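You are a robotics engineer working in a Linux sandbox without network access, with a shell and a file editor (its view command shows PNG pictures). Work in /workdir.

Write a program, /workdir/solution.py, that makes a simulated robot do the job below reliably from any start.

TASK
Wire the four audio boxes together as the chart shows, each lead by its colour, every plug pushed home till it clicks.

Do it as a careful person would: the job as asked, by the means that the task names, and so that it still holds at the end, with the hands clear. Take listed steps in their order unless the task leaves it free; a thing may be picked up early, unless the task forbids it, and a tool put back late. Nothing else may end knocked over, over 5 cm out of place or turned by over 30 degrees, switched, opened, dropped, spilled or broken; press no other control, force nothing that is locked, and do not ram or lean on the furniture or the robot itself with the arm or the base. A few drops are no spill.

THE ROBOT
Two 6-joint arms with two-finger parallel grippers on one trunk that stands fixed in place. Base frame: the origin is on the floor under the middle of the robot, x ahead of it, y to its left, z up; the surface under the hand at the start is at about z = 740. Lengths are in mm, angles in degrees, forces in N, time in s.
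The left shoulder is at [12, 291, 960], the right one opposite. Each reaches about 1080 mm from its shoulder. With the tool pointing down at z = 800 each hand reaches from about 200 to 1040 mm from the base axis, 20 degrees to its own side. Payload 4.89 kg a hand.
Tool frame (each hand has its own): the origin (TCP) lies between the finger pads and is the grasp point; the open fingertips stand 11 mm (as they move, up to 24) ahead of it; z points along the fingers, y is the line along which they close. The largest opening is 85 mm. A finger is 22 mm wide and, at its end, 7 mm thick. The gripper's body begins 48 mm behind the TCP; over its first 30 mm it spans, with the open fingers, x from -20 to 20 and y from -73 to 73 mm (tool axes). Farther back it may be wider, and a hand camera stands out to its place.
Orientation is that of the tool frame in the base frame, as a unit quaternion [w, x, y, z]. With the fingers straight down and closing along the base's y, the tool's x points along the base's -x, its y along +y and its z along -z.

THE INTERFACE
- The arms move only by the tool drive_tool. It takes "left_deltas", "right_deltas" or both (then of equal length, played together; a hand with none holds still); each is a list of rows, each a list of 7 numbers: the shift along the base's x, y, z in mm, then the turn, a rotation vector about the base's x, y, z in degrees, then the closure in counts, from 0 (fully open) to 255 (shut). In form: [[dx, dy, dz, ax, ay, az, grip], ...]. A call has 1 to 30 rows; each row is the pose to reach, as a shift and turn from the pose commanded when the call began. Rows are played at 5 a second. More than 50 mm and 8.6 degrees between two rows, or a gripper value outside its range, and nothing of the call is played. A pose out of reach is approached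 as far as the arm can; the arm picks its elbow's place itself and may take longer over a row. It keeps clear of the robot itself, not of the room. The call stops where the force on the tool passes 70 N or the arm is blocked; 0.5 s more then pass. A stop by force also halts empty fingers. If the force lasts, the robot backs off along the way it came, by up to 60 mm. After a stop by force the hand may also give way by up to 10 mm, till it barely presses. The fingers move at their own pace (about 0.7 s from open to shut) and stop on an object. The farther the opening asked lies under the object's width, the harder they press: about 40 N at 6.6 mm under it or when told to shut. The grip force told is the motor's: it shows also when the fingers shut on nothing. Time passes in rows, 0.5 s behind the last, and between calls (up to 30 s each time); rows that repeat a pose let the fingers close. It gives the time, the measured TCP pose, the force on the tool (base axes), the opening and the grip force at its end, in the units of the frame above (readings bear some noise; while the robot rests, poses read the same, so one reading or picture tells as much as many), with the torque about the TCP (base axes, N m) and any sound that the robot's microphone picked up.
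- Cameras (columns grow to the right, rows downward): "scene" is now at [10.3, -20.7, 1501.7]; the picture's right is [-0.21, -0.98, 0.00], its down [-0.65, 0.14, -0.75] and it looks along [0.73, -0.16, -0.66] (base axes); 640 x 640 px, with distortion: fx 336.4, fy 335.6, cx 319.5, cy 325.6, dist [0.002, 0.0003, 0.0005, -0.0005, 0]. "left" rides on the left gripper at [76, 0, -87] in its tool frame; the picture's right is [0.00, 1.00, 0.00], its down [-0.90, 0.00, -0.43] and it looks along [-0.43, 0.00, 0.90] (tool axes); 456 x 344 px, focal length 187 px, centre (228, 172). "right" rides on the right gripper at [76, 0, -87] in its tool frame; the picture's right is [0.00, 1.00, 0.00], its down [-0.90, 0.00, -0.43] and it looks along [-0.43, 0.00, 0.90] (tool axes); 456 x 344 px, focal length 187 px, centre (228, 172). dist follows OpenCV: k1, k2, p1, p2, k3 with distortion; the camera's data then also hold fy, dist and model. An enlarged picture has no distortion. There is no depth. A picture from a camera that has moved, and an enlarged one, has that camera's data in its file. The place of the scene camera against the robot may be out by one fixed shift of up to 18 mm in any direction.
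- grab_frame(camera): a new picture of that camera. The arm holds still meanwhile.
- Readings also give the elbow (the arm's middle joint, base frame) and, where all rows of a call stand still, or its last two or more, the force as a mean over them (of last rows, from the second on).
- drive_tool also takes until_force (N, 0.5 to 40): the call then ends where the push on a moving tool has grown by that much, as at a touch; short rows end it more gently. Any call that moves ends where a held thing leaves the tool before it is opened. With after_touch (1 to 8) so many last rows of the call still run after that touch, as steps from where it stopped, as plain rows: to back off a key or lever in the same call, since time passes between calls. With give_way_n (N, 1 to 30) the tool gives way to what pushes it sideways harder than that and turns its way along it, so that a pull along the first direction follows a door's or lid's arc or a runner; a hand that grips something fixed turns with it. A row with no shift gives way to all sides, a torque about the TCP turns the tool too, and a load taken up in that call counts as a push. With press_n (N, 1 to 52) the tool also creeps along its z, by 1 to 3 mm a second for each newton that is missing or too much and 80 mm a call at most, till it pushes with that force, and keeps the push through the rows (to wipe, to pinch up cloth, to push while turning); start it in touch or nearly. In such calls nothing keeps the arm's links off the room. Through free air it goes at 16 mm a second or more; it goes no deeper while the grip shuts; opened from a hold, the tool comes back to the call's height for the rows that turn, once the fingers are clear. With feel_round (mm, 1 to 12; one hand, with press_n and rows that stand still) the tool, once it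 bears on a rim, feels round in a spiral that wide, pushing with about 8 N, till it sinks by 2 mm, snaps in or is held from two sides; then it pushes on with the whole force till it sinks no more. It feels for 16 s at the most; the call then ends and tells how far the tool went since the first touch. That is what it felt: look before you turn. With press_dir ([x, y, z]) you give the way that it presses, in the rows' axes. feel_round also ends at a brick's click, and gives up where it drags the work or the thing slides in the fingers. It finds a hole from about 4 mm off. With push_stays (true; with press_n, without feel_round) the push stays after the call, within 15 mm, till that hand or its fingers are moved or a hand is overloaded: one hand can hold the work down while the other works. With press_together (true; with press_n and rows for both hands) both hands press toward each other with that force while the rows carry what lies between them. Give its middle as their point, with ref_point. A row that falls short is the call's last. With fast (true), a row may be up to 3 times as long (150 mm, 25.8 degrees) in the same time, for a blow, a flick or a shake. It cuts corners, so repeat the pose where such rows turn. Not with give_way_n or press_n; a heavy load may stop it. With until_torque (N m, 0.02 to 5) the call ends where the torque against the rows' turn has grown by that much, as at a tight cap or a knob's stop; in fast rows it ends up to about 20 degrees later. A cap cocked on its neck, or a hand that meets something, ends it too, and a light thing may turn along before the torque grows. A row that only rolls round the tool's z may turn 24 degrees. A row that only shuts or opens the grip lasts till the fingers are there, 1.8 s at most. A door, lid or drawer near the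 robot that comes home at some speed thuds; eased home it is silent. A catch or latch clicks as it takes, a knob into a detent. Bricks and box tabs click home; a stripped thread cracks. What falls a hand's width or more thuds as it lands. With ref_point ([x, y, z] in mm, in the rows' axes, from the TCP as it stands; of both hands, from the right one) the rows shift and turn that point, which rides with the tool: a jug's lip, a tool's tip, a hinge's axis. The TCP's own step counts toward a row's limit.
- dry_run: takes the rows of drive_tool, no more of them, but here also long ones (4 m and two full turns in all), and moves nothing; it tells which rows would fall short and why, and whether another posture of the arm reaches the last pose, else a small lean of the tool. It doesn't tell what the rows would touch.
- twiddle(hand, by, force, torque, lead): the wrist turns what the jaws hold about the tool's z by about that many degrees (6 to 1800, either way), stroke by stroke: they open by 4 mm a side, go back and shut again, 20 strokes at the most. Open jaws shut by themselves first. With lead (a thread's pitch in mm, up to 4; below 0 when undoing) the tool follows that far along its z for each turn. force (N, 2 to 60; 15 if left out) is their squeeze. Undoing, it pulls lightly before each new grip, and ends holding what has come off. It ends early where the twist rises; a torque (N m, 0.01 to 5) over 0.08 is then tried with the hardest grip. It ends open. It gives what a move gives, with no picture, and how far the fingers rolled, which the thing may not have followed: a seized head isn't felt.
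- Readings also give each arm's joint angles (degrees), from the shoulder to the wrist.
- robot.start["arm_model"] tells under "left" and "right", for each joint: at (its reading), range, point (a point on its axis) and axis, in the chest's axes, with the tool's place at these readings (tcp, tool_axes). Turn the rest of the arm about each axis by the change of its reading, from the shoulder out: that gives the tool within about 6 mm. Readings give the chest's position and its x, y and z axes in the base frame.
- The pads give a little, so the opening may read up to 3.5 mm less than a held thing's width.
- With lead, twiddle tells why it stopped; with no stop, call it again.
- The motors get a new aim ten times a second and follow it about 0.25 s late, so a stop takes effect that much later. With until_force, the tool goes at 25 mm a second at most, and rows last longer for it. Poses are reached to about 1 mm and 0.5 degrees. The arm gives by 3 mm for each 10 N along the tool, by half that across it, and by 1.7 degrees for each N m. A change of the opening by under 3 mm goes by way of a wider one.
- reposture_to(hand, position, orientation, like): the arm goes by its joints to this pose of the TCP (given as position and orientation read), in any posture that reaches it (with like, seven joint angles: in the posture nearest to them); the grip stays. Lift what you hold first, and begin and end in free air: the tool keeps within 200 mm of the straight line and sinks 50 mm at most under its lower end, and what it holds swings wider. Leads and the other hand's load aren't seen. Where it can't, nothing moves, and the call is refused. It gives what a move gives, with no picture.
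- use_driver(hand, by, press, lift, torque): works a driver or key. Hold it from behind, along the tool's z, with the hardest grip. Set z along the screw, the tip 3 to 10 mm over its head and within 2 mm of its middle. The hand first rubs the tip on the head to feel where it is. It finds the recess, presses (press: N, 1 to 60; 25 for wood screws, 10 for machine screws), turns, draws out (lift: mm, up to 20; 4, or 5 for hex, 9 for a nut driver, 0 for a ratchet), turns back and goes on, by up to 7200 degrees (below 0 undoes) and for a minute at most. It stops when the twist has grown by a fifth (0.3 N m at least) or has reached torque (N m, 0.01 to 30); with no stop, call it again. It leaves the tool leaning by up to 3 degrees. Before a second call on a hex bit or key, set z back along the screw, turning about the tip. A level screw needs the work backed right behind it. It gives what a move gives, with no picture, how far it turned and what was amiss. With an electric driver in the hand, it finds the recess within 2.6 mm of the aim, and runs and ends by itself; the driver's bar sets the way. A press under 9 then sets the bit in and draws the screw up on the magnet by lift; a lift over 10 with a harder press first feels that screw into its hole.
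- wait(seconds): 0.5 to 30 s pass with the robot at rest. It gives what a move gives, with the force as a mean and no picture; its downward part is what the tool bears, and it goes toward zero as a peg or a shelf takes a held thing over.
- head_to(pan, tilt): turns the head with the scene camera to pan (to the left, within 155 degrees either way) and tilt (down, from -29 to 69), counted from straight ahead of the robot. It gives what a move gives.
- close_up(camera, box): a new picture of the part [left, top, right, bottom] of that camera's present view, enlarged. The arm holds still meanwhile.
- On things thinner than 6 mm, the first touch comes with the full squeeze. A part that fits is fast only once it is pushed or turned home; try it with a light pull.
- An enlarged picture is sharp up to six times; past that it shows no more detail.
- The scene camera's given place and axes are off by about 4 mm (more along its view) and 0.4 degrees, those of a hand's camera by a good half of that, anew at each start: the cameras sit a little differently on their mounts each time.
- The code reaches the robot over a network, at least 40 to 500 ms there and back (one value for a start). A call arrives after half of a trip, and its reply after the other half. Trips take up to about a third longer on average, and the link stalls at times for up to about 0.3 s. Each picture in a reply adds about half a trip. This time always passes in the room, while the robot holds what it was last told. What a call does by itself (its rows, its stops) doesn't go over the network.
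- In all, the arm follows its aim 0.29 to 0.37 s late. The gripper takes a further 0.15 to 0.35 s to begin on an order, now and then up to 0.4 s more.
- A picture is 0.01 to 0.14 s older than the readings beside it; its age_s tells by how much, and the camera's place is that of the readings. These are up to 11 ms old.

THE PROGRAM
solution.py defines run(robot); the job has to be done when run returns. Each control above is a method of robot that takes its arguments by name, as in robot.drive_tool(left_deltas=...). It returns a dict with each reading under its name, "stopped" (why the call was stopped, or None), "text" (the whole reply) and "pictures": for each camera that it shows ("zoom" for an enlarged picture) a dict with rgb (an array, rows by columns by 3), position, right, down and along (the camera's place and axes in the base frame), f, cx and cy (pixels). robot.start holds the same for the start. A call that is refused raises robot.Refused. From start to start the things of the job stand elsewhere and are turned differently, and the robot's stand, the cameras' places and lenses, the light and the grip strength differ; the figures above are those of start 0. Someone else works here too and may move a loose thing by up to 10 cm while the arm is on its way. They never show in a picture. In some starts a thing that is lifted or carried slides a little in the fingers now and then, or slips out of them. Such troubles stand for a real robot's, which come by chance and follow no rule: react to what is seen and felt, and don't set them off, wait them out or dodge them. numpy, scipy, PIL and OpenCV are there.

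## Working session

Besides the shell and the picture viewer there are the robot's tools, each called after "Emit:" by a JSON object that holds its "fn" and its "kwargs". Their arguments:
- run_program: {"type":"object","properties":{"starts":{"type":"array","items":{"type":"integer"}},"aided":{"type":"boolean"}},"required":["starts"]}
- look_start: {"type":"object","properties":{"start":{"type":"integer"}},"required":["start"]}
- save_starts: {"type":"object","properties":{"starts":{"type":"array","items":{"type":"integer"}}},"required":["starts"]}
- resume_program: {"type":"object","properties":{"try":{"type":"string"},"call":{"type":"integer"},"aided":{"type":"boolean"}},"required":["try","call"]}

Start 0 reads:
clock: 0.0
left_position: [553.1, 92.1, 1075.1]
left_orientation: [0.0, 0.0, 1.0, 0.0]
left_force: [0.6, 0.9, 0.2]
left_wrist_torque: [-0.01, -0.02, -0.01]
left_grip_width: 85.2
left_finger_force: 0.1
left_joint angles: [20.6, 12.1, 0.0, 86.5, 98.6, 90.0, 20.6]
left_elbow: [142.4, 382.2, 1377.2]
right_position: [608.8, -417.9, 1099.6]
right_orientation: [0.0, 0.0, 1.0, 0.0]
right_force: [0.2, 0.3, -0.1]
right_wrist_torque: [0.02, -0.04, 0.0]
right_grip_width: 85.3
right_finger_force: 0.1
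right_joint angles: [-13.9, 5.7, 0.0, 90.3, 96.0, 90.0, -13.9]
right_elbow: [103.3, -421.4, 1383.4]
chest position: [0.1, -0.1, 960.0]
chest axes: [[1.0, 0.0, 0.0], [0.0, 1.0, 0.0], [0.0, 0.0, 1.0]]
head pan, tilt: [-12.2, 41.3]
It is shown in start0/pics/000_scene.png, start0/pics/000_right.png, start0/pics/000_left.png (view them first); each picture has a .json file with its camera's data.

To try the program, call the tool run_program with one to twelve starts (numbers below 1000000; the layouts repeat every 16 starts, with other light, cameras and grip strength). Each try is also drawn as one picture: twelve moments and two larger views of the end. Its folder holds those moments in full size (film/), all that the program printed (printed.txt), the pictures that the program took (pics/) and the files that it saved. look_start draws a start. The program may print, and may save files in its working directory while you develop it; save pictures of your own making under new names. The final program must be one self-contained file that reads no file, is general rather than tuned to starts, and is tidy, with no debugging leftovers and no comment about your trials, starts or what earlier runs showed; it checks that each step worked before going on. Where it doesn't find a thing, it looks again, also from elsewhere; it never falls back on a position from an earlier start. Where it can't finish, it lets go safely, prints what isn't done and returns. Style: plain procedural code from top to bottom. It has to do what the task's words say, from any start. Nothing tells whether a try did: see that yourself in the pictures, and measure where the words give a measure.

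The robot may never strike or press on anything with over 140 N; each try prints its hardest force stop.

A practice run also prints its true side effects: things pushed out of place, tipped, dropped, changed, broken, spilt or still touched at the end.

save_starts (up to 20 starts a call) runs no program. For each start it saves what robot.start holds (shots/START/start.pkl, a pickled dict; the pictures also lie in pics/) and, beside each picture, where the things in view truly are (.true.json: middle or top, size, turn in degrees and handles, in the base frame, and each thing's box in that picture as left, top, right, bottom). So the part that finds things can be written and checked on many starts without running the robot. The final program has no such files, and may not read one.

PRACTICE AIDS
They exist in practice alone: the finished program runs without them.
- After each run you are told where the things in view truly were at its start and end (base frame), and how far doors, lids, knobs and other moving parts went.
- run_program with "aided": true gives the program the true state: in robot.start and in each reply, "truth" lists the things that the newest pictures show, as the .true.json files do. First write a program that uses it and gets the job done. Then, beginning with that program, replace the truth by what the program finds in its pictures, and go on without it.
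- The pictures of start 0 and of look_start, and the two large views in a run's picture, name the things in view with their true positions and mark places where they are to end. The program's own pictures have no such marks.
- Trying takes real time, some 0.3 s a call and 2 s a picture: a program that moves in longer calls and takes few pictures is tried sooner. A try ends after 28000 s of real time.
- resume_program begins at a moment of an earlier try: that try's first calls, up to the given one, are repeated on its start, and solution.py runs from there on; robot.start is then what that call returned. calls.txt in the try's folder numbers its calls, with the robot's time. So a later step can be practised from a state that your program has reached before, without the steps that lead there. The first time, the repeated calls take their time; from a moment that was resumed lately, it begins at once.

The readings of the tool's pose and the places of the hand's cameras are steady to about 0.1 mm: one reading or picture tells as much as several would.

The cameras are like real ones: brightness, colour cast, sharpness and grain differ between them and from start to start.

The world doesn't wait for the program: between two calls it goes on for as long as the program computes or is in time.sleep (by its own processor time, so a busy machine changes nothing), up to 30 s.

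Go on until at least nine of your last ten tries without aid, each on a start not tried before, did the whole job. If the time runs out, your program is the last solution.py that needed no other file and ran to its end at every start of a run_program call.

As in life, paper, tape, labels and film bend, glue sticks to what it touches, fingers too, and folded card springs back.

```bash
cd /workdir; ls -laR . | head -50; cat start0/pics/*.json; nproc; python3 -c "import sys, cv2, scipy, numpy; print(sys.version, cv2.__version__, scipy.__version__, numpy.__version__)"
```

```text
.:
total 16
drwxr-xr-x  4 agent agent 4096 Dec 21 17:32 .
drwxr-xr-x 22 root  root  4096 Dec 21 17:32 ..
drwxr-xr-x  2 agent agent 4096 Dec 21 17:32 pics
drwxr-xr-x  3 agent agent 4096 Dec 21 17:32 start0

./pics:
total 8
drwxr-xr-x 2 agent agent 4096 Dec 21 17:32 .
drwxr-xr-x 4 agent agent 4096 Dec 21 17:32 ..

./start0:
total 12
drwxr-xr-x 3 agent agent 4096 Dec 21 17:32 .
drwxr-xr-x 4 agent agent 4096 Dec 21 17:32 ..
drwxr-xr-x 2 agent agent 4096 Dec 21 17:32 pics

./start0/pics:
total 1040
drwxr-xr-x 2 agent agent   4096 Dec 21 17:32 .
drwxr-xr-x 3 agent agent   4096 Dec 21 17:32 ..
-rw-r--r-- 1 agent agent    192 Jan  1  1970 000_left.json
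-rw-r--r-- 1 agent agent 256522 Jan  1  1970 000_left.png
-rw-r--r-- 1 agent agent    195 Jan  1  1970 000_right.json
-rw-r--r-- 1 agent agent 262854 Jan  1  1970 000_right.png
-rw-r--r-- 1 agent agent    273 Jan  1  1970 000_scene.json
-rw-r--r-- 1 agent agent 516248 Jan  1  1970 000_scene.png
{"position": [477.3, 91.4, 1162.6], "right": [0.0006, 1.0, -0.0013], "down": [0.9024, -0.0001, 0.431], "along": [0.431, -0.0014, -0.9024], "f": 187.4, "cx": 228.0, "cy": 172.0, "age_s": 0.115}{"position": [532.9, -417.5, 1186.2], "right": [0.0004, 1.0, -0.0012], "down": [0.9025, 0.0001, 0.4307], "along": [0.4307, -0.0012, -0.9025], "f": 187.4, "cx": 228.0, "cy": 172.0, "age_s": 0.108}{"position": [10.3, -20.7, 1501.7], "right": [-0.2107, -0.9776, 0.0], "down": [-0.6457, 0.1391, -0.7508], "along": [0.7339, -0.1582, -0.6606], "f": 336.4, "cx": 319.5, "cy": 325.6, "fy": 335.6, "dist": [0.002, 0.0003, 0.0005, -0.0005, 0], "model": "radial", "age_s": 0.122}2
3.13.15 (main, Aug  5 2026, 12:25:43) [GCC 15.3.0] 4.12.0 1.16.1 2.3.5
```

View /workdir/start0/pics/000_scene.png

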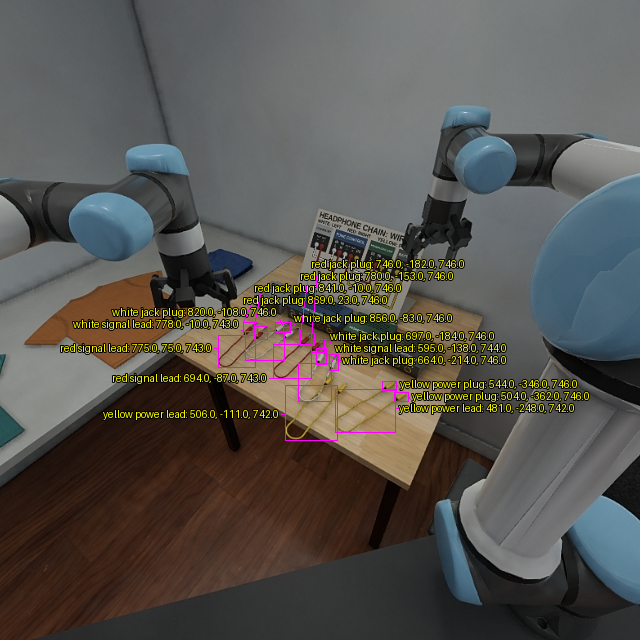

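View /workdir/start0/pics/000_right.png

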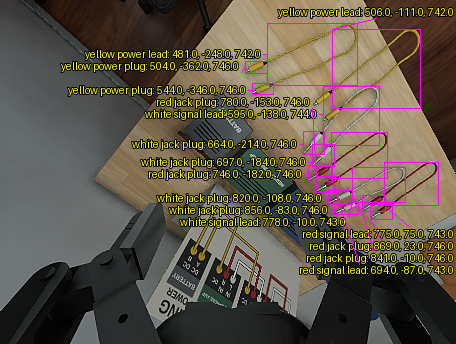

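View /workdir/start0/pics/000_left.png

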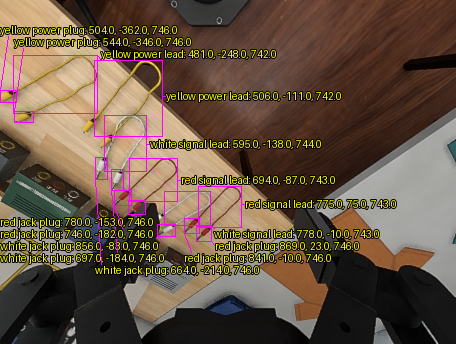

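Emit:
{"fn": "save_starts", "kwargs": {"starts": [0,1,2,3,4,5,6,7,8,9,10,11,12,13,14,15]}}

```text
shots/0: start.pkl, pics/000_scene.true.json, pics/000_right.true.json, pics/000_left.true.json
shots/1: start.pkl, pics/000_scene.true.json, pics/000_right.true.json, pics/000_left.true.json
shots/2: start.pkl, pics/000_scene.true.json, pics/000_right.true.json, pics/000_left.true.json
shots/3: start.pkl, pics/000_scene.true.json, pics/000_right.true.json, pics/000_left.true.json
shots/4: start.pkl, pics/000_scene.true.json, pics/000_right.true.json, pics/000_left.true.json
shots/5: start.pkl, pics/000_scene.true.json, pics/000_right.true.json, pics/000_left.true.json
shots/6: start.pkl, pics/000_scene.true.json, pics/000_right.true.json, pics/000_left.true.json
shots/7: start.pkl, pics/000_scene.true.json, pics/000_right.true.json, pics/000_left.true.json
shots/8: start.pkl, pics/000_scene.true.json, pics/000_right.true.json, pics/000_left.true.json
shots/9: start.pkl, pics/000_scene.true.json, pics/000_right.true.json, pics/000_left.true.json
shots/10: start.pkl, pics/000_scene.true.json, pics/000_right.true.json, pics/000_left.true.json
shots/11: start.pkl, pics/000_scene.true.json, pics/000_right.true.json, pics/000_left.true.json
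shots/12: start.pkl, pics/000_scene.true.json, pics/000_right.true.json, pics/000_left.true.json
shots/13: start.pkl, pics/000_scene.true.json, pics/000_right.true.json, pics/000_left.true.json
shots/14: start.pkl, pics/000_scene.true.json, pics/000_right.true.json, pics/000_left.true.json
shots/15: start.pkl, pics/000_scene.true.json, pics/000_right.true.json, pics/000_left.true.json
```

```bash
cd /workdir; ls -la shots/0 shots/0/pics; cat shots/0/pics/000_scene.true.json; python3 -c "
import pickle
d=pickle.load(open('shots/0/start.pkl','rb'))
for k,v in d.items():
    if k=='pictures':
        for c,p in v.items(): print(c,{a:(b if a!='rgb' else b.shape) for a,b in p.items()})
    else: print(k,':',v)
"
```

```text
shots/0:
total 2136
drwxr-xr-x  3 agent agent    4096 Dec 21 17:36 .
drwxr-xr-x 18 agent agent    4096 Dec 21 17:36 ..
drwxr-xr-x  2 agent agent    4096 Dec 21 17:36 pics
-rw-r--r--  1 agent agent 2174826 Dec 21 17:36 start.pkl

shots/0/pics:
total 1020
drwxr-xr-x 2 agent agent   4096 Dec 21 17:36 .
drwxr-xr-x 3 agent agent   4096 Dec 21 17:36 ..
-rw-r--r-- 1 agent agent    192 Jan  1  1970 000_left.json
-rw-r--r-- 1 agent agent 242413 Jan  1  1970 000_left.png
-rw-r--r-- 1 agent agent   3037 Jan  1  1970 000_left.true.json
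-rw-r--r-- 1 agent agent    195 Jan  1  1970 000_right.json
-rw-r--r-- 1 agent agent 245724 Jan  1  1970 000_right.png
-rw-r--r-- 1 agent agent   3070 Jan  1  1970 000_right.true.json
-rw-r--r-- 1 agent agent    273 Jan  1  1970 000_scene.json
-rw-r--r-- 1 agent agent 518989 Jan  1  1970 000_scene.png
-rw-r--r-- 1 agent agent   3078 Jan  1  1970 000_scene.true.json
{"time_s": 0.0, "things": [{"name": "white signal lead", "centre": [778.0, -10.0, 743.0], "corners": [[732.0, 25.0, 742.0], [801.0, -82.0, 746.0], [838.0, -57.0, 746.0], [766.0, 44.0, 742.0]], "top_z": 746.0, "box": [245, 331, 284, 360]}, {"name": "white jack plug", "centre": [856.0, -83.0, 746.0], "size": [13.0, 13.0, 68.0], "yaw": -145.0, "tilt": 90, "foot_top_z": [740.0, 753.0], "box": [275, 322, 290, 332]}, {"name": "white jack plug", "centre": [820.0, -108.0, 746.0], "size": [13.0, 13.0, 68.0], "yaw": -145.0, "tilt": 90, "foot_top_z": [740.0, 753.0], "box": [283, 327, 299, 339]}, {"name": "red signal lead", "centre": [775.0, 75.0, 743.0], "corners": [[741.0, 125.0, 742.0], [718.0, 102.0, 742.0], [816.0, 10.0, 746.0], [845.0, 44.0, 746.0]], "top_z": 746.0, "box": [218, 335, 255, 367]}, {"name": "red jack plug", "centre": [869.0, 23.0, 746.0], "size": [13.0, 13.0, 68.0], "yaw": -131.0, "tilt": 90, "foot_top_z": [740.0, 753.0], "box": [243, 322, 257, 335]}, {"name": "red jack plug", "centre": [841.0, -10.0, 746.0], "size": [13.0, 13.0, 68.0], "yaw": -131.0, "tilt": 90, "foot_top_z": [740.0, 753.0], "box": [254, 326, 267, 339]}, {"name": "white signal lead", "centre": [595.0, -138.0, 744.0], "corners": [[566.0, -91.0, 745.0], [541.0, -115.0, 746.0], [638.0, -196.0, 746.0], [670.0, -166.0, 746.0]], "top_z": 746.0, "box": [298, 363, 331, 401]}, {"name": "white jack plug", "centre": [697.0, -184.0, 746.0], "size":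 [13.0, 13.0, 68.0], "yaw": -124.0, "tilt": 90, "foot_top_z": [740.0, 753.0], "box": [316, 348, 326, 364]}, {"name": "white jack plug", "centre": [664.0, -214.0, 746.0], "size": [13.0, 13.0, 68.0], "yaw": -123.0, "tilt": 90, "foot_top_z": [740.0, 753.0], "box": [329, 354, 338, 370]}, {"name": "red signal lead", "centre": [694.0, -87.0, 743.0], "corners": [[641.0, -53.0, 742.0], [725.0, -157.0, 746.0], [759.0, -129.0, 746.0], [667.0, -33.0, 742.0]], "top_z": 746.0, "box": [273, 344, 311, 378]}, {"name": "red jack plug", "centre": [780.0, -153.0, 746.0], "size": [13.0, 13.0, 68.0], "yaw": -139.0, "tilt": 90, "foot_top_z": [740.0, 753.0], "box": [300, 333, 314, 345]}, {"name": "red jack plug", "centre": [746.0, -182.0, 746.0], "size": [13.0, 13.0, 68.0], "yaw": -139.0, "tilt": 90, "foot_top_z": [740.0, 753.0], "box": [311, 339, 324, 352]}, {"name": "yellow power lead", "centre": [481.0, -248.0, 742.0], "corners": [[433.0, -186.0, 742.0], [495.0, -342.0, 746.0], [536.0, -325.0, 746.0], [466.0, -169.0, 742.0]], "top_z": 746.0, "box": [335, 389, 395, 432]}, {"name": "yellow power plug", "centre": [544.0, -346.0, 746.0], "size": [11.0, 11.0, 48.0], "yaw": -158.0, "tilt": 90, "foot_top_z": [740.0, 751.0], "box": [382, 381, 396, 390]}, {"name": "yellow power plug", "centre": [504.0, -362.0, 746.0], "size": [11.0, 11.0, 48.0], "yaw": -158.0, "tilt": 90, "foot_top_z": [740.0, 751.0], "box": [394, 392, 408, 401]}, {"name": "yellow power lead", "centre": [506.0, -111.0, 742.0], "corners": [[441.0, -67.0, 741.0], [549.0, -195.0, 746.0], [584.0, -166.0, 747.0], [467.0, -41.0, 741.0]], "top_z": 747.0, "box": [285, 385, 337, 440]}]}stopped : None
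text : clock: 0.0
left_position: [553.1, 92.1, 1075.1]
left_orientation: [0.0, 0.0, 1.0, 0.0]
left_force: [0.6, 0.9, 0.2]
left_wrist_torque: [-0.01, -0.02, -0.01]
left_grip_width: 85.2
left_finger_force: 0.1
left_joint angles: [20.6, 12.1, 0.0, 86.5, 98.6, 90.0, 20.6]
left_elbow: [142.4, 382.2, 1377.2]
right_position: [608.8, -417.9, 1099.6]
right_orientation: [0.0, 0.0, 1.0, 0.0]
right_force: [0.2, 0.3, -0.1]
right_wrist_torque: [0.02, -0.04, 0.0]
right_grip_width: 85.3
right_finger_force: 0.1
right_joint angles: [-13.9, 5.7, 0.0, 90.3, 96.0, 90.0, -13.9]
right_elbow: [103.3, -421.4, 1383.4]
chest position: [0.1, -0.1, 960.0]
chest axes: [[1.0, 0.0, 0.0], [0.0, 1.0, 0.0], [0.0, 0.0, 1.0]]
head pan, tilt: [-12.2, 41.3]
clock : 0.0
left_position : [553.1, 92.1, 1075.1]
left_orientation : [0.0, 0.0, 1.0, 0.0]
left_force : [0.6, 0.9, 0.2]
left_wrist_torque : [-0.01, -0.02, -0.01]
left_grip_width : 85.2
left_finger_force : 0.1
left_joint angles : [20.6, 12.1, 0.0, 86.5, 98.6, 90.0, 20.6]
left_elbow : [142.4, 382.2, 1377.2]
right_position : [608.8, -417.9, 1099.6]
right_orientation : [0.0, 0.0, 1.0, 0.0]
right_force : [0.2, 0.3, -0.1]
right_wrist_torque : [0.02, -0.04, 0.0]
right_grip_width : 85.3
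right_finger_force : 0.1
right_joint angles : [-13.9, 5.7, 0.0, 90.3, 96.0, 90.0, -13.9]
right_elbow : [103.3, -421.4, 1383.4]
chest position : [0.1, -0.1, 960.0]
chest axes : [[1.0, 0.0, 0.0], [0.0, 1.0, 0.0], [0.0, 0.0, 1.0]]
head pan, tilt : [-12.2, 41.3]
scene {'position': array([  10.3,  -20.7, 1501.7]), 'right': array([-0.2107, -0.9776,  0.    ]), 'down': array([-0.6457,  0.1391, -0.7508]), 'along': array([ 0.7339, -0.1582, -0.6606]), 'f': 336.4, 'cx': 319.5, 'cy': 325.6, 'fy': 335.6, 'dist': array([ 0.002 ,  0.0003,  0.0005, -0.0005,  0.    ]), 'model': 'radial', 'age_s': 0.122, 'rgb': (640, 640, 3)}
right {'position': array([ 532.9, -417.5, 1186.2]), 'right': array([ 4.0e-04,  1.0e+00, -1.2e-03]), 'down': array([9.025e-01, 1.000e-04, 4.307e-01]), 'along': array([ 0.4307, -0.0012, -0.9025]), 'f': 187.4, 'cx': 228.0, 'cy': 172.0, 'age_s': 0.108, 'rgb': (344, 456, 3)}
left {'position': array([ 477.3,   91.4, 1162.6]), 'right': array([ 6.0e-04,  1.0e+00, -1.3e-03]), 'down': array([ 9.024e-01, -1.000e-04,  4.310e-01]), 'along': array([ 0.431 , -0.0014, -0.9024]), 'f': 187.4, 'cx': 228.0, 'cy': 172.0, 'age_s': 0.115, 'rgb': (344, 456, 3)}
arm_model : {'left': {'at': [20.56, 12.11, 0.0, 86.49, 98.6, 90.0, 20.56], 'range': [[-170.0, 170.0], [-95.0, 112.0], [0.0, 0.0], [2.0, 164.0], [-66.0, 273.0], [-170.0, 170.0], [-175.0, 175.0]], 'point': [[60.0, 420.0, 0.0], [11.5, 290.8, 0.0], [11.5, 290.8, 0.0], [141.0, 382.1, 415.5], [503.9, 246.0, 357.0], [459.3, 127.1, 357.0], [553.0, 92.0, 257.0]], 'axis': [[0.0, 0.0, -1.0], [0.3512, 0.9363, 0.0], [0.0, 0.0, 0.0], [0.3512, 0.9363, 0.0], [-0.3512, -0.9363, 0.0], [0.9363, -0.3512, 0.0001], [-0.0001, 0.0001, 1.0]], 'slides': [False, False, False, False, False, False, False], 'tcp': [553.0, 92.0, 114.9], 'tool_axes': [[-1.0, 0.0, -0.0001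], [0.0, 1.0, -0.0001], [0.0001, -0.0001, -1.0]]}, 'right': {'at': [-13.91, 5.7, 0.0, 90.34, 96.05, 90.0, -13.91], 'range': [[-170.0, 170.0], [-95.0, 112.0], [0.0, 0.0], [2.0, 164.0], [-66.0, 273.0], [-170.0, 170.0], [-175.0, 175.0]], 'point': [[60.0, -420.0, 0.0], [93.2, -286.0, 0.0], [93.2, -286.0, 0.0], [102.7, -423.4, 422.9], [481.1, -517.1, 381.6], [511.6, -393.8, 381.6], [608.7, -417.8, 281.6]], 'axis': [[0.0, 0.0, 1.0], [0.2404, 0.9707, 0.0], [0.0, 0.0, 0.0], [0.2404, 0.9707, 0.0], [-0.2404, -0.9707, 0.0], [-0.9707, 0.2404, 0.0], [0.0, 0.0, -1.0]], 'slides': [False, False, False, False, False, False, False], 'tcp': [608.7, -417.8, 139.6], 'tool_axes': [[-1.0, 0.0, 0.0], [0.0, 1.0, 0.0], [0.0, 0.0, -1.0]]}}
```

View /workdir/shots/0/pics/000_scene.png

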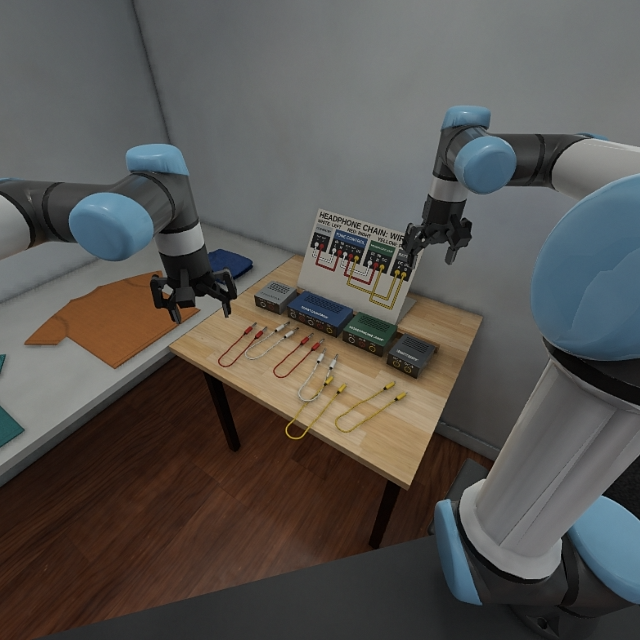

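```bash
cd /workdir; cat > mont.py <<'E'
import cv2,numpy as np,sys
def mont(ims,cols):
    h=max(i.shape[0] for i in ims); w=max(i.shape[1] for i in ims)
    rows=(len(ims)+cols-1)//cols
    M=np.zeros((rows*h,cols*w,3),np.uint8)
    for k,i in enumerate(ims):
        M[k//cols*h:k//cols*h+i.shape[0],k%cols*w:k%cols*w+i.shape[1]]=i
    return M
if __name__=='__main__':
    out=sys.argv[1]; cols=int(sys.argv[2]); sc=float(sys.argv[3])
    cv2.imwrite(out,mont([cv2.resize(cv2.imread(f),None,fx=sc,fy=sc,interpolation=cv2.INTER_AREA if sc<1 else cv2.INTER_CUBIC) for f in sys.argv[4:]],cols))
E
mkdir -p v; python3 -c "
import cv2
from mont import mont
for g in range(2):
  ims=[cv2.resize(cv2.imread(f'shots/{s}/pics/000_scene.png')[150:500,130:510],None,fx=1.3,fy=1.3,interpolation=cv2.INTER_CUBIC) for s in range(8*g,8*g+8)]
  cv2.imwrite(f'v/m{g}.png',mont(ims,4))
import json,pickle
for s in range(16):
  d=pickle.load(open(f'shots/{s}/start.pkl','rb'))
  print(s,d['left_position'],d['right_position'],d['head pan, tilt'],d['pictures']['scene']['position'],d['pictures']['scene']['f'],d['pictures']['left']['f'],d['pictures']['right']['f'],d['chest position'],d['left_orientation'])
  T={}
  for c in ['scene','left','right']:
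    for t in json.load(open(f'shots/{s}/pics/000_{c}.true.json'))['things']: T[(t['name'],tuple(t['centre']))]=t
  print('   ',[(t['name'][0],t['centre'],t.get('yaw')) for t in T.values() if 'lead' not in t['name']])
"
```

```text
0 [553.1, 92.1, 1075.1] [608.8, -417.9, 1099.6] [-12.2, 41.3] [  10.3  -20.7 1501.7] 336.4 187.4 187.4 [0.1, -0.1, 960.0] [0.0, 0.0, 1.0, 0.0]
    [('w', [856.0, -83.0, 746.0], -145.0), ('w', [820.0, -108.0, 746.0], -145.0), ('r', [869.0, 23.0, 746.0], -131.0), ('r', [841.0, -10.0, 746.0], -131.0), ('w', [697.0, -184.0, 746.0], -124.0), ('w', [664.0, -214.0, 746.0], -123.0), ('r', [780.0, -153.0, 746.0], -139.0), ('r', [746.0, -182.0, 746.0], -139.0), ('y', [544.0, -346.0, 746.0], -158.0), ('y', [504.0, -362.0, 746.0], -158.0)]
1 [549.8, 108.9, 1080.3] [606.7, -532.7, 1028.1] [-2.4, 55.4] [  -3.5   -3.4 1479.2] 285.9 187.4 187.4 [0.2, 0.1, 960.0] [0.0, 0.0, 1.0, 0.0]
    [('w', [797.0, -72.0, 746.0], -95.0), ('w', [792.0, -116.0, 746.0], -98.0), ('r', [911.0, 14.0, 746.0], -136.0), ('r', [879.0, -16.0, 746.0], -136.0), ('w', [646.0, -191.0, 746.0], -144.0), ('w', [618.0, -216.0, 746.0], -144.0), ('r', [729.0, -137.0, 747.0], -144.0), ('r', [690.0, -157.0, 747.0], -149.0), ('y', [546.0, -366.0, 746.0], -126.0), ('y', [520.0, -402.0, 746.0], -126.0)]
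2 [542.4, 141.9, 1042.8] [642.3, -422.1, 1023.8] [-6.9, 50.2] [   2.4  -10.7 1487.1] 243.7 187.4 187.4 [-0.1, -0.1, 959.9] [0.0, 0.0, 1.0, 0.0]
    [('w', [860.0, -49.0, 746.0], -156.0), ('w', [819.0, -67.0, 746.0], -156.0), ('r', [945.0, 54.0, 746.0], -162.0), ('r', [903.0, 40.0, 746.0], -162.0), ('w', [706.0, -206.0, 746.0], -136.0), ('w', [675.0, -236.0, 746.0], -136.0), ('r', [797.0, -142.0, 746.0], -150.0), ('r', [759.0, -164.0, 746.0], -150.0), ('y', [520.0, -305.0, 746.0], -109.0), ('y', [506.0, -346.0, 746.0], -109.0)]
3 [640.9, 86.9, 1002.3] [510.7, -462.6, 1054.8] [-11.8, 47.9] [   3.8  -18.8 1490.7] 254.0 187.4 187.4 [0.1, 0.1, 959.9] [0.0, 0.0, 1.0, 0.0]
    [('w', [844.0, -100.0, 746.0], -140.0), ('w', [810.0, -128.0, 746.0], -140.0), ('r', [906.0, -41.0, 746.0], -152.0), ('r', [867.0, -61.0, 746.0], -152.0), ('w', [707.0, -277.0, 746.0], -139.0), ('w', [666.0, -298.0, 747.0], -138.0), ('r', [773.0, -209.0, 746.0], -161.0), ('r', [731.0, -223.0, 746.0], -161.0), ('y', [563.0, -453.0, 746.0], -149.0), ('y', [526.0, -476.0, 746.0], -149.0)]
4 [553.1, 90.2, 1050.2] [565.2, -359.9, 1087.3] [0.8, 54.7] [-2.5000e+00  1.1000e+00  1.4803e+03] 253.1 187.4 187.4 [-0.1, 0.1, 959.8] [0.0, 0.0, 1.0, 0.0]
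    [('w', [887.0, -9.0, 746.0], -129.0), ('w', [859.0, -43.0, 746.0], -129.0), ('r', [940.0, 88.0, 746.0], -106.0), ('r', [927.0, 46.0, 746.0], -106.0), ('w', [731.0, -181.0, 746.0], -140.0), ('w', [698.0, -210.0, 746.0], -140.0), ('r', [798.0, -84.0, 746.0], -121.0), ('r', [775.0, -121.0, 746.0], -121.0), ('y', [604.0, -288.0, 746.0], -127.0), ('y', [578.0, -323.0, 746.0], -127.0)]
5 [538.3, 156.4, 1097.2] [526.1, -407.8, 1027.2] [-4.7, 42.8] [  10.8   -8.  1499.1] 262.7 187.4 187.4 [-0.1, -0.0, 960.0] [0.0, 0.0, 1.0, 0.0]
    [('w', [842.0, -14.0, 747.0], -134.0), ('w', [814.0, -48.0, 746.0], -132.0), ('r', [902.0, 55.0, 746.0], -96.0), ('r', [898.0, 10.0, 746.0], -96.0), ('w', [701.0, -177.0, 746.0], -151.0), ('w', [662.0, -199.0, 746.0], -151.0), ('r', [762.0, -109.0, 746.0], -149.0), ('r', [724.0, -132.0, 746.0], -149.0), ('y', [550.0, -324.0, 746.0], -106.0), ('y', [538.0, -366.0, 746.0], -106.0)]
6 [535.2, 166.9, 1097.7] [493.4, -266.0, 1106.8] [-16.2, 56.7] [  -8.3  -22.5 1477.4] 301.2 187.4 187.4 [0.0, 0.1, 960.0] [0.0, 0.0, 1.0, 0.0]
    [('w', [717.0, -15.0, 746.0], -122.0), ('w', [693.0, -52.0, 746.0], -122.0), ('r', [773.0, 80.0, 746.0], -134.0), ('r', [743.0, 49.0, 746.0], -134.0), ('w', [605.0, -181.0, 746.0], -151.0), ('w', [567.0, -202.0, 746.0], -151.0), ('r', [669.0, -83.0, 746.0], -132.0), ('r', [640.0, -116.0, 746.0], -131.0), ('y', [384.0, -215.0, 746.0], -107.0), ('y', [371.0, -257.0, 746.0], -107.0)]
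7 [590.2, 74.2, 1003.8] [439.8, -446.4, 1009.6] [-19.8, 49.8] [  -1.7  -30.4 1487.8] 304.5 187.4 187.4 [0.1, -0.0, 959.9] [0.0, 0.0, 1.0, 0.0]
    [('w', [767.0, -132.0, 746.0], -119.0), ('w', [746.0, -170.0, 746.0], -119.0), ('r', [906.0, -62.0, 746.0], -148.0), ('r', [868.0, -85.0, 746.0], -148.0), ('w', [629.0, -244.0, 746.0], -123.0), ('w', [605.0, -281.0, 746.0], -123.0), ('r', [741.0, -229.0, 746.0], -135.0), ('r', [710.0, -260.0, 746.0], -135.0), ('y', [471.0, -391.0, 746.0], -122.0), ('y', [447.0, -428.0, 746.0], -122.0)]
8 [551.9, 97.7, 1082.8] [637.4, -378.9, 1003.2] [-1.2, 41.7] [  12.2   -2.1 1501. ] 287.1 187.4 187.4 [-0.1, -0.1, 960.0] [0.0, 0.0, 1.0, 0.0]
    [('w', [834.0, -32.0, 746.0], -135.0), ('w', [803.0, -63.0, 746.0], -135.0), ('r', [882.0, 53.0, 746.0], -143.0), ('r', [847.0, 26.0, 746.0], -143.0), ('w', [676.0, -175.0, 746.0], -134.0), ('w', [643.0, -206.0, 746.0], -137.0), ('r', [749.0, -88.0, 746.0], -130.0), ('r', [721.0, -122.0, 746.0], -130.0), ('y', [567.0, -378.0, 746.0], -155.0), ('y', [527.0, -397.0, 746.0], -155.0)]
9 [543.1, 138.2, 1088.8] [638.5, -413.5, 1011.6] [-10.8, 51.3] [ 2.0000e-01 -1.6500e+01  1.4854e+03] 311.2 187.4 187.4 [-0.0, -0.0, 960.1] [0.0, 0.0, 1.0, 0.0]
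    [('w', [816.0, -3.0, 746.0], -147.0), ('w', [779.0, -26.0, 746.0], -147.0), ('r', [882.0, 83.0, 746.0], -153.0), ('r', [843.0, 63.0, 746.0], -153.0), ('w', [642.0, -107.0, 746.0], -154.0), ('w', [602.0, -126.0, 746.0], -154.0), ('r', [733.0, -32.0, 746.0], -131.0), ('r', [703.0, -65.0, 746.0], -131.0), ('y', [492.0, -275.0, 746.0], -104.0), ('y', [481.0, -317.0, 746.0], -104.0)]
10 [559.1, 42.6, 1043.5] [610.2, -495.9, 1091.6] [-16.0, 46.0] [   4.2  -25.9 1493.9] 288.4 187.4 187.4 [0.0, 0.0, 960.2] [0.0, 0.0, 1.0, 0.0]
    [('w', [860.0, -67.0, 746.0], -130.0), ('w', [831.0, -100.0, 746.0], -130.0), ('r', [931.0, -4.0, 746.0], -114.0), ('r', [913.0, -44.0, 746.0], -114.0), ('w', [729.0, -190.0, 746.0], -133.0), ('w', [699.0, -223.0, 746.0], -133.0), ('r', [822.0, -159.0, 746.0], -119.0), ('r', [800.0, -198.0, 746.0], -119.0), ('y', [571.0, -339.0, 746.0], -156.0), ('y', [533.0, -354.0, 746.0], -157.0)]
11 [529.3, 184.5, 1000.7] [479.6, -290.1, 1078.2] [-5.2, 54.6] [  -2.7   -7.5 1480.5] 262.1 187.4 187.4 [0.0, -0.1, 960.1] [0.0, 0.0, 1.0, 0.0]
    [('w', [806.0, -15.0, 746.0], -130.0), ('w', [776.0, -49.0, 746.0], -132.0), ('r', [866.0, 66.0, 746.0], -125.0), ('r', [840.0, 30.0, 746.0], -125.0), ('w', [642.0, -99.0, 746.0], -136.0), ('w', [610.0, -129.0, 746.0], -136.0), ('r', [741.0, -72.0, 747.0], -154.0), ('r', [700.0, -94.0, 746.0], -158.0), ('y', [488.0, -241.0, 746.0], -154.0), ('y', [453.0, -267.0, 746.0], -151.0)]
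12 [549.5, 110.5, 1064.9] [468.4, -433.3, 1031.5] [-7.6, 46.8] [   6.2  -12.3 1492.5] 321.5 187.4 187.4 [-0.0, 0.1, 959.8] [0.0, 0.0, 1.0, 0.0]
    [('w', [858.0, -56.0, 746.0], -127.0), ('w', [832.0, -91.0, 746.0], -127.0), ('r', [940.0, 19.0, 746.0], -141.0), ('r', [906.0, -9.0, 746.0], -140.0), ('w', [729.0, -196.0, 746.0], -145.0), ('w', [693.0, -221.0, 746.0], -145.0), ('r', [794.0, -146.0, 746.0], -138.0), ('r', [761.0, -176.0, 746.0], -138.0), ('y', [562.0, -315.0, 746.0], -104.0), ('y', [551.0, -357.0, 746.0], -105.0)]
13 [558.6, 47.0, 1062.1] [594.7, -370.5, 1030.0] [-7.8, 52.1] [   0.   -11.8 1484.1] 249.2 187.4 187.4 [-0.0, -0.1, 959.9] [0.0, 0.0, 1.0, 0.0]
    [('w', [789.0, -46.0, 746.0], -140.0), ('w', [755.0, -74.0, 746.0], -140.0), ('r', [805.0, 66.0, 746.0], -136.0), ('r', [774.0, 36.0, 746.0], -136.0), ('w', [603.0, -179.0, 746.0], -110.0), ('w', [588.0, -221.0, 746.0], -110.0), ('r', [679.0, -109.0, 746.0], -137.0), ('r', [647.0, -139.0, 746.0], -137.0), ('y', [491.0, -372.0, 746.0], -170.0), ('y', [448.0, -380.0, 746.0], -171.0)]
14 [551.2, 102.4, 1083.4] [458.6, -438.4, 1095.6] [-14.0, 48.6] [   2.3  -22.  1489.6] 296.7 187.4 187.4 [0.2, -0.1, 960.0] [0.0, 0.0, 1.0, 0.0]
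    [('w', [733.0, -68.0, 746.0], -145.0), ('w', [697.0, -94.0, 746.0], -145.0), ('r', [846.0, 24.0, 746.0], -135.0), ('r', [815.0, -7.0, 746.0], -135.0), ('w', [600.0, -229.0, 746.0], -146.0), ('w', [563.0, -254.0, 746.0], -146.0), ('r', [626.0, -137.0, 746.0], -136.0), ('r', [595.0, -167.0, 746.0], -136.0), ('y', [462.0, -357.0, 746.0], -112.0), ('y', [445.0, -397.0, 746.0], -112.0)]
15 [559.1, 40.8, 1052.3] [641.6, -467.2, 1052.0] [-15.9, 45.5] [   4.8  -25.9 1494.7] 283.0 187.4 187.4 [0.1, -0.1, 960.0] [0.0, 0.0, 1.0, 0.0]
    [('w', [840.0, -135.0, 746.0], -113.0), ('w', [821.0, -175.0, 746.0], -117.0), ('r', [943.0, -64.0, 746.0], -119.0), ('r', [921.0, -103.0, 746.0], -119.0), ('w', [697.0, -253.0, 748.0], 80.0), ('w', [679.0, -295.0, 746.0], 43.0), ('r', [755.0, -211.0, 747.0], 88.0), ('r', [741.0, -247.0, 747.0], 57.0), ('y', [559.0, -402.0, 746.0], -115.0), ('y', [540.0, -442.0, 746.0], -115.0)]
```

View /workdir/v/m0.png

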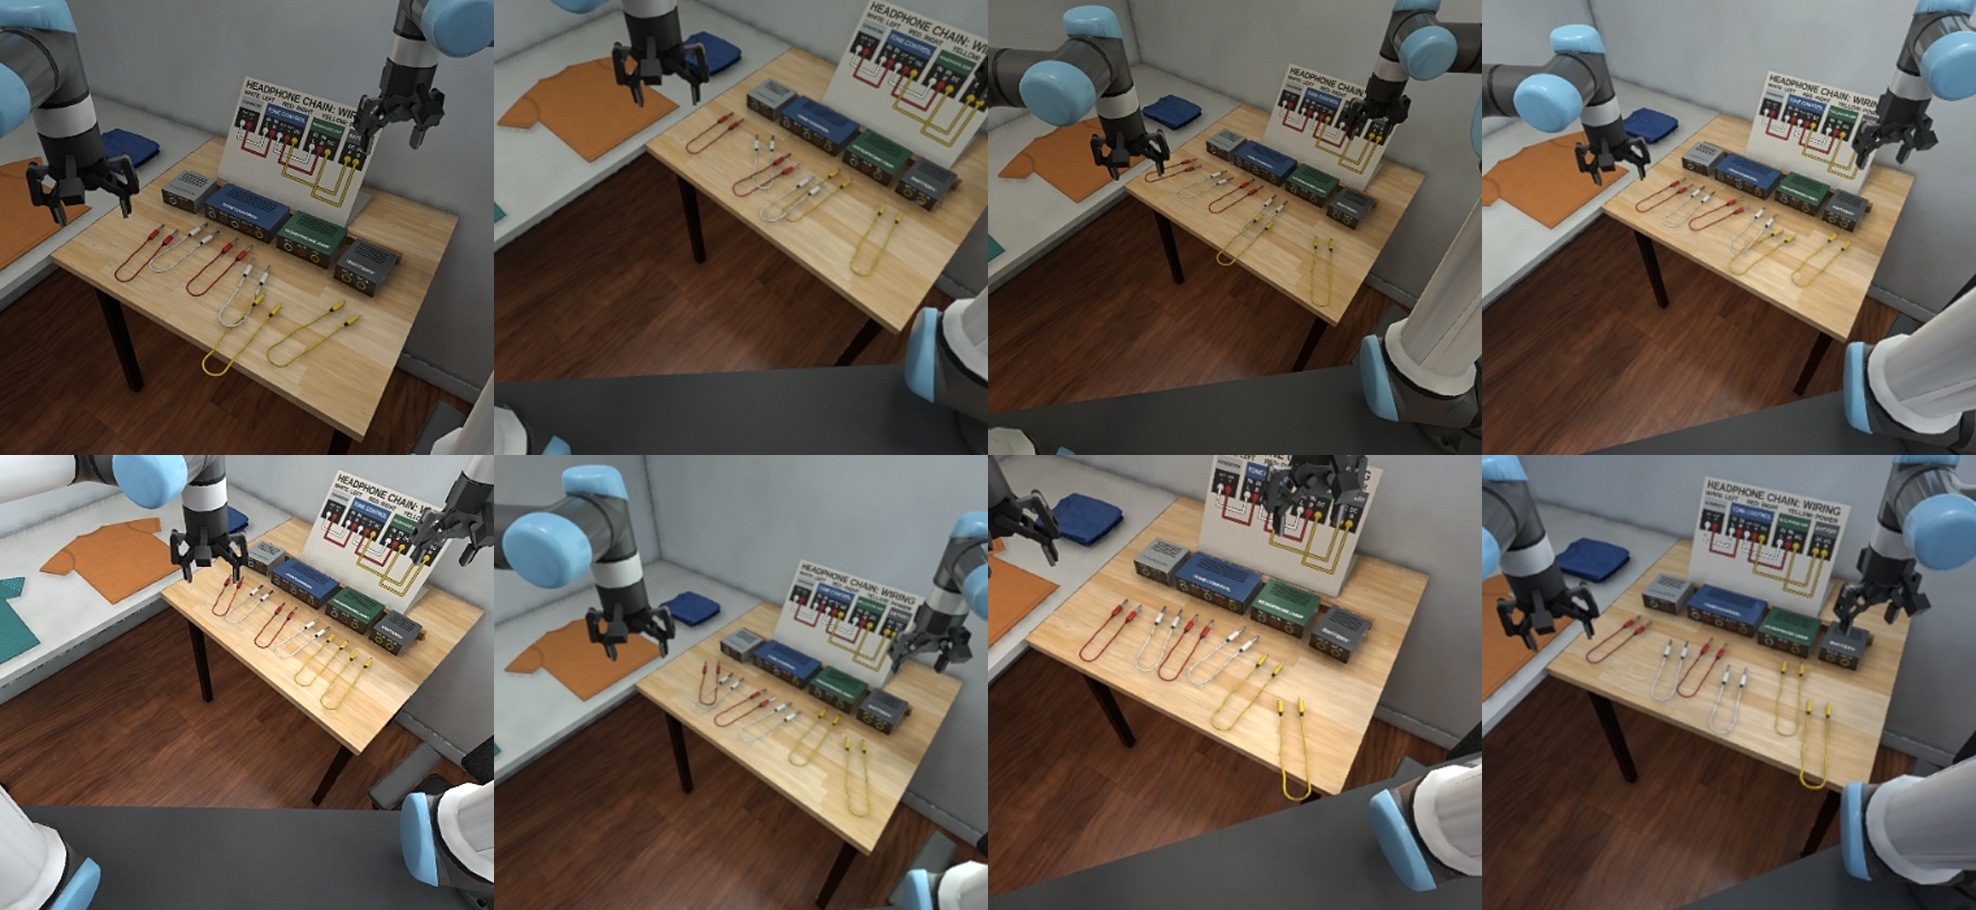

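View /workdir/v/m1.png

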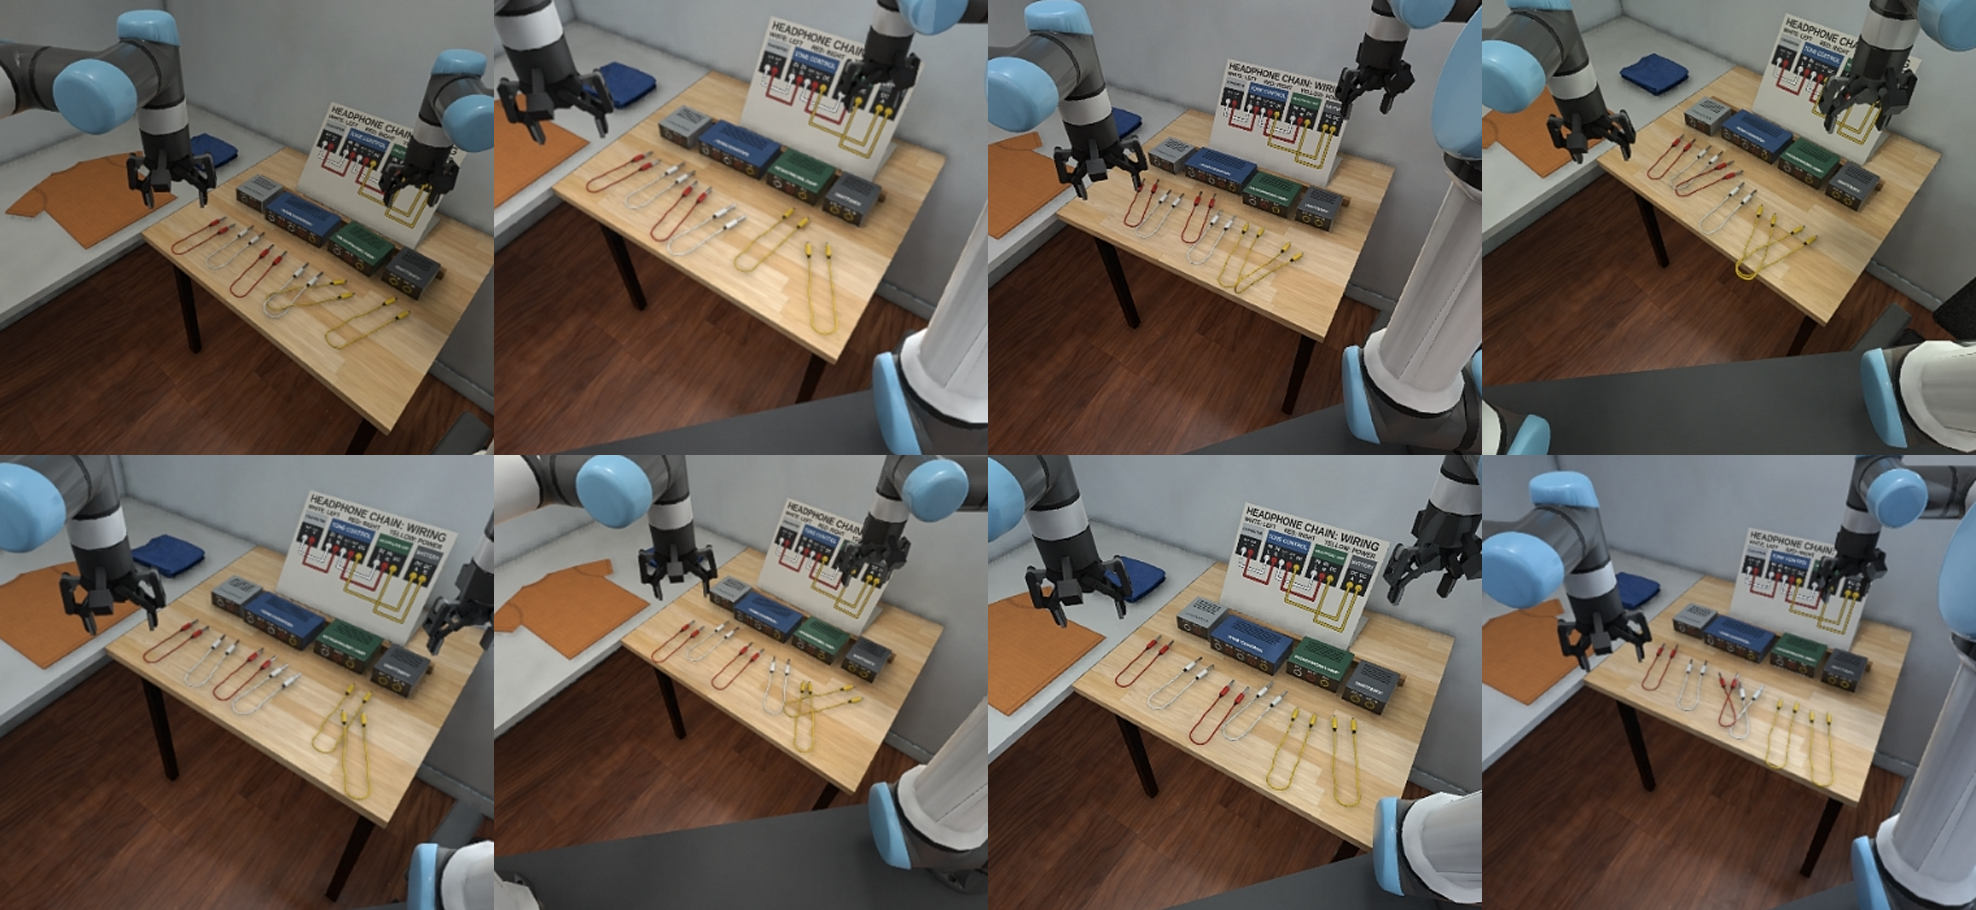

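```bash
cd /workdir; cat > solution.py <<'E'
import numpy as np, cv2, pickle
from scipy.spatial.transform import Rotation as Rot
def q2R(q): return Rot.from_quat([q[1],q[2],q[3],q[0]]).as_matrix()
def toolR(yaw,pitch=0):
    return Rot.from_euler('z',yaw,degrees=True).as_matrix()@Rot.from_euler('y',-pitch,degrees=True).as_matrix()@np.diag([-1.,1,-1])
S={}
def move(robot,h,p,R,g=0):
    r=S['r']; p0=np.array(r[h+'_position']); R0=q2R(r[h+'_orientation'])
    d=np.array(p)-p0; rv=Rot.from_matrix(R@R0.T).as_rotvec(degrees=True)
    n=int(max(np.linalg.norm(d)/40,np.linalg.norm(rv)/8))+1
    rows=[[*(d*(i+1)/n),*(rv*(i+1)/n),g] for i in range(n)]
    S['r']=robot.drive_tool(**{h+'_deltas':[[float(x) for x in w] for w in rows]})
    print(S['r']['text']); print(list(S['r']['pictures']))
def run(robot):
    S['r']=robot.start
    move(robot,'right',[500,-600,1100],toolR(0))
    r=robot.grab_frame(camera='scene'); print(r['text'])
    r=robot.close_up(camera='scene',box=[295,200,425,330]); print(r['text'], {k:v for k,v in r['pictures']['zoom'].items() if k!='rgb'})
    robot.close_up(camera='scene',box=[245,260,355,370])
    robot.close_up(camera='scene',box=[335,290,445,400])
    move(robot,'right',[720,-270,900],toolR(-42))
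    robot.grab_frame(camera='right')
    robot.close_up(camera='right',box=[114,86,342,258])
    move(robot,'right',[720,-270,820],toolR(-42,20))
    robot.grab_frame(camera='right')
    r=robot.close_up(camera='right',box=[114,86,342,258]); print(r['text'], {k:v for k,v in r['pictures']['zoom'].items() if k!='rgb'})
    move(robot,'right',[840,-150,820],toolR(-42,20))
    robot.grab_frame(camera='right')
    robot.close_up(camera='right',box=[114,86,342,258])
    move(robot,'right',[840,-150,820],toolR(-42,20),255)
    robot.grab_frame(camera='right')
    robot.grab_frame(camera='scene')
    r=robot.head_to(pan=-10,tilt=45); print(r['text'])
E
```

```text
(no output)
```

Emit:
{"fn": "run_program", "kwargs": {"starts": [0], "aided": true}}

```text
start 0: the program ran to its end; ended at 17 s after 18 calls; force stops 0; side effects: none; picture: runs/002_start0/film.png
truly, at the start (base frame, mm): white signal lead middle [778.0, -10.0, 743.0]; white jack plug middle [856.0, -83.0, 746.0], turned -145.0 degrees; white jack plug middle [820.0, -108.0, 746.0], turned -145.0 degrees; red signal lead middle [775.0, 75.0, 743.0]; red jack plug middle [869.0, 23.0, 746.0], turned -131.0 degrees; red jack plug middle [841.0, -10.0, 746.0], turned -131.0 degrees; white signal lead middle [595.0, -138.0, 744.0]; white jack plug middle [697.0, -184.0, 746.0], turned -124.0 degrees; white jack plug middle [664.0, -214.0, 746.0], turned -123.0 degrees; red signal lead middle [694.0, -87.0, 743.0]; red jack plug middle [780.0, -153.0, 746.0], turned -139.0 degrees; red jack plug middle [746.0, -182.0, 746.0], turned -139.0 degrees; yellow power lead middle [481.0, -248.0, 742.0]; yellow power plug middle [544.0, -346.0, 746.0], turned -158.0 degrees; yellow power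 plug middle [504.0, -362.0, 746.0], turned -158.0 degrees; yellow power lead middle [506.0, -111.0, 742.0]
truly, at the end (base frame, mm): white signal lead middle [778.0, -10.0, 743.0]; white jack plug middle [856.0, -83.0, 746.0], turned -145.0 degrees; white jack plug middle [820.0, -108.0, 746.0], turned -145.0 degrees; red signal lead middle [775.0, 75.0, 743.0]; red jack plug middle [869.0, 23.0, 746.0], turned -131.0 degrees; red jack plug middle [841.0, -10.0, 746.0], turned -131.0 degrees; white signal lead middle [595.0, -138.0, 744.0]; white jack plug middle [697.0, -184.0, 746.0], turned -124.0 degrees; white jack plug middle [664.0, -214.0, 746.0], turned -123.0 degrees; red signal lead middle [694.0, -87.0, 743.0]; red jack plug middle [780.0, -153.0, 746.0], turned -139.0 degrees; red jack plug middle [746.0, -182.0, 746.0], turned -139.0 degrees; yellow power lead middle [481.0, -248.0, 742.0]; yellow power plug middle [544.0, -346.0, 746.0], turned -158.0 degrees; yellow power plug middle [504.0, -362.0, 746.0], turned -158.0 degrees; yellow power lead middle [506.0, -111.0, 742.0]
, -4.000e-04]), 'down': array([ 0.5218, -0.4672,  0.7137]), 'along': array([ 0.5313, -0.4766, -0.7004]), 'f': 374.8, 'cx': 228.0, 'cy': 172.0, 'age_s': 0.106}
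clock: 12.5
left_position: [553.0, 92.1, 1075.2]
left_orientation: [0.0, 0.0, 1.0, 0.0]
left_force: [0.1, -0.1, -0.2]
left_wrist_torque: [-0.01, -0.01, -0.01]
left_grip_width: 85.2
left_finger_force: 0.1
left_joint angles: [20.6, 12.1, 0.0, 86.5, 98.6, 90.0, 20.6]
left_elbow: [142.4, 382.2, 1377.2]
right_position: [839.7, -149.8, 821.4]
right_orientation: [0.162, 0.352, 0.92, -0.064]
right_force: [0.1, 0.7, -0.6]
right_wrist_torque: [0.0, -0.01, 0.0]
right_grip_width: 85.3
right_finger_force: 0.0
right_joint angles: [14.6, 52.4, 0.0, 66.6, 130.1, 106.6, 54.8]
right_elbow: [384.8, -327.6, 1218.0]
right joints allow a turn about the tool's z of: [120.0, -230.0]
chest position: [0.1, -0.1, 960.0]
chest axes: [[1.0, 0.0001, 0.0], [-0.0001, 1.0, 0.0], [0.0, 0.0, 1.0]]
head pan, tilt: [-12.2, 41.3]
[]
clock: 15.1
left_position: [553.0, 92.1, 1075.2]
left_orientation: [0.0, 0.0, 1.0, 0.0]
left_force: [-0.1, -0.6, 0.6]
left_wrist_torque: [0.01, 0.0, 0.06]
left_grip_width: 85.2
left_finger_force: 0.1
left_joint angles: [20.6, 12.1, 0.0, 86.5, 98.6, 90.0, 20.6]
left_elbow: [142.4, 382.2, 1377.2]
right_position: [839.9, -150.1, 820.4]
right_orientation: [0.162, 0.355, 0.918, -0.063]
right_force: [-0.5, 0.9, -0.4]
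right_wrist_torque: [-0.01, 0.03, -0.01]
right_grip_width: 0.0
right_finger_force: 31.9
right_joint angles: [14.6, 52.5, 0.0, 66.5, 130.2, 106.7, 55.3]
right_elbow: [384.8, -327.6, 1218.0]
right joints allow a turn about the tool's z of: [120.0, -230.0]
chest position: [0.1, -0.1, 960.0]
chest axes: [[1.0, 0.0, 0.0], [0.0, 1.0, 0.0], [0.0, 0.0, 1.0]]
head pan, tilt: [-12.2, 41.3]
[]
clock: 17.3
left_position: [553.1, 92.1, 1075.2]
left_orientation: [0.0, 0.0, 1.0, 0.0]
left_force: [0.1, 0.2, -0.7]
left_wrist_torque: [0.0, -0.01, -0.02]
left_grip_width: 85.2
left_finger_force: 0.1
left_joint angles: [20.6, 12.1, 0.0, 86.5, 98.6, 90.0, 20.6]
left_elbow: [142.4, 382.2, 1377.2]
right_position: [839.9, -150.1, 820.4]
right_orientation: [0.162, 0.355, 0.918, -0.063]
right_force: [0.0, 1.0, 0.7]
right_wrist_torque: [-0.01, -0.03, -0.02]
right_grip_width: 0.0
right_finger_force: 32.3
right_joint angles: [14.6, 52.5, 0.0, 66.5, 130.2, 106.7, 55.3]
right_elbow: [384.8, -327.6, 1218.0]
chest position: [0.1, -0.1, 960.0]
chest axes: [[1.0, 0.0, 0.0], [0.0, 1.0, 0.0], [0.0, 0.0, 1.0]]
head pan, tilt: [-10.0, 44.9]
```

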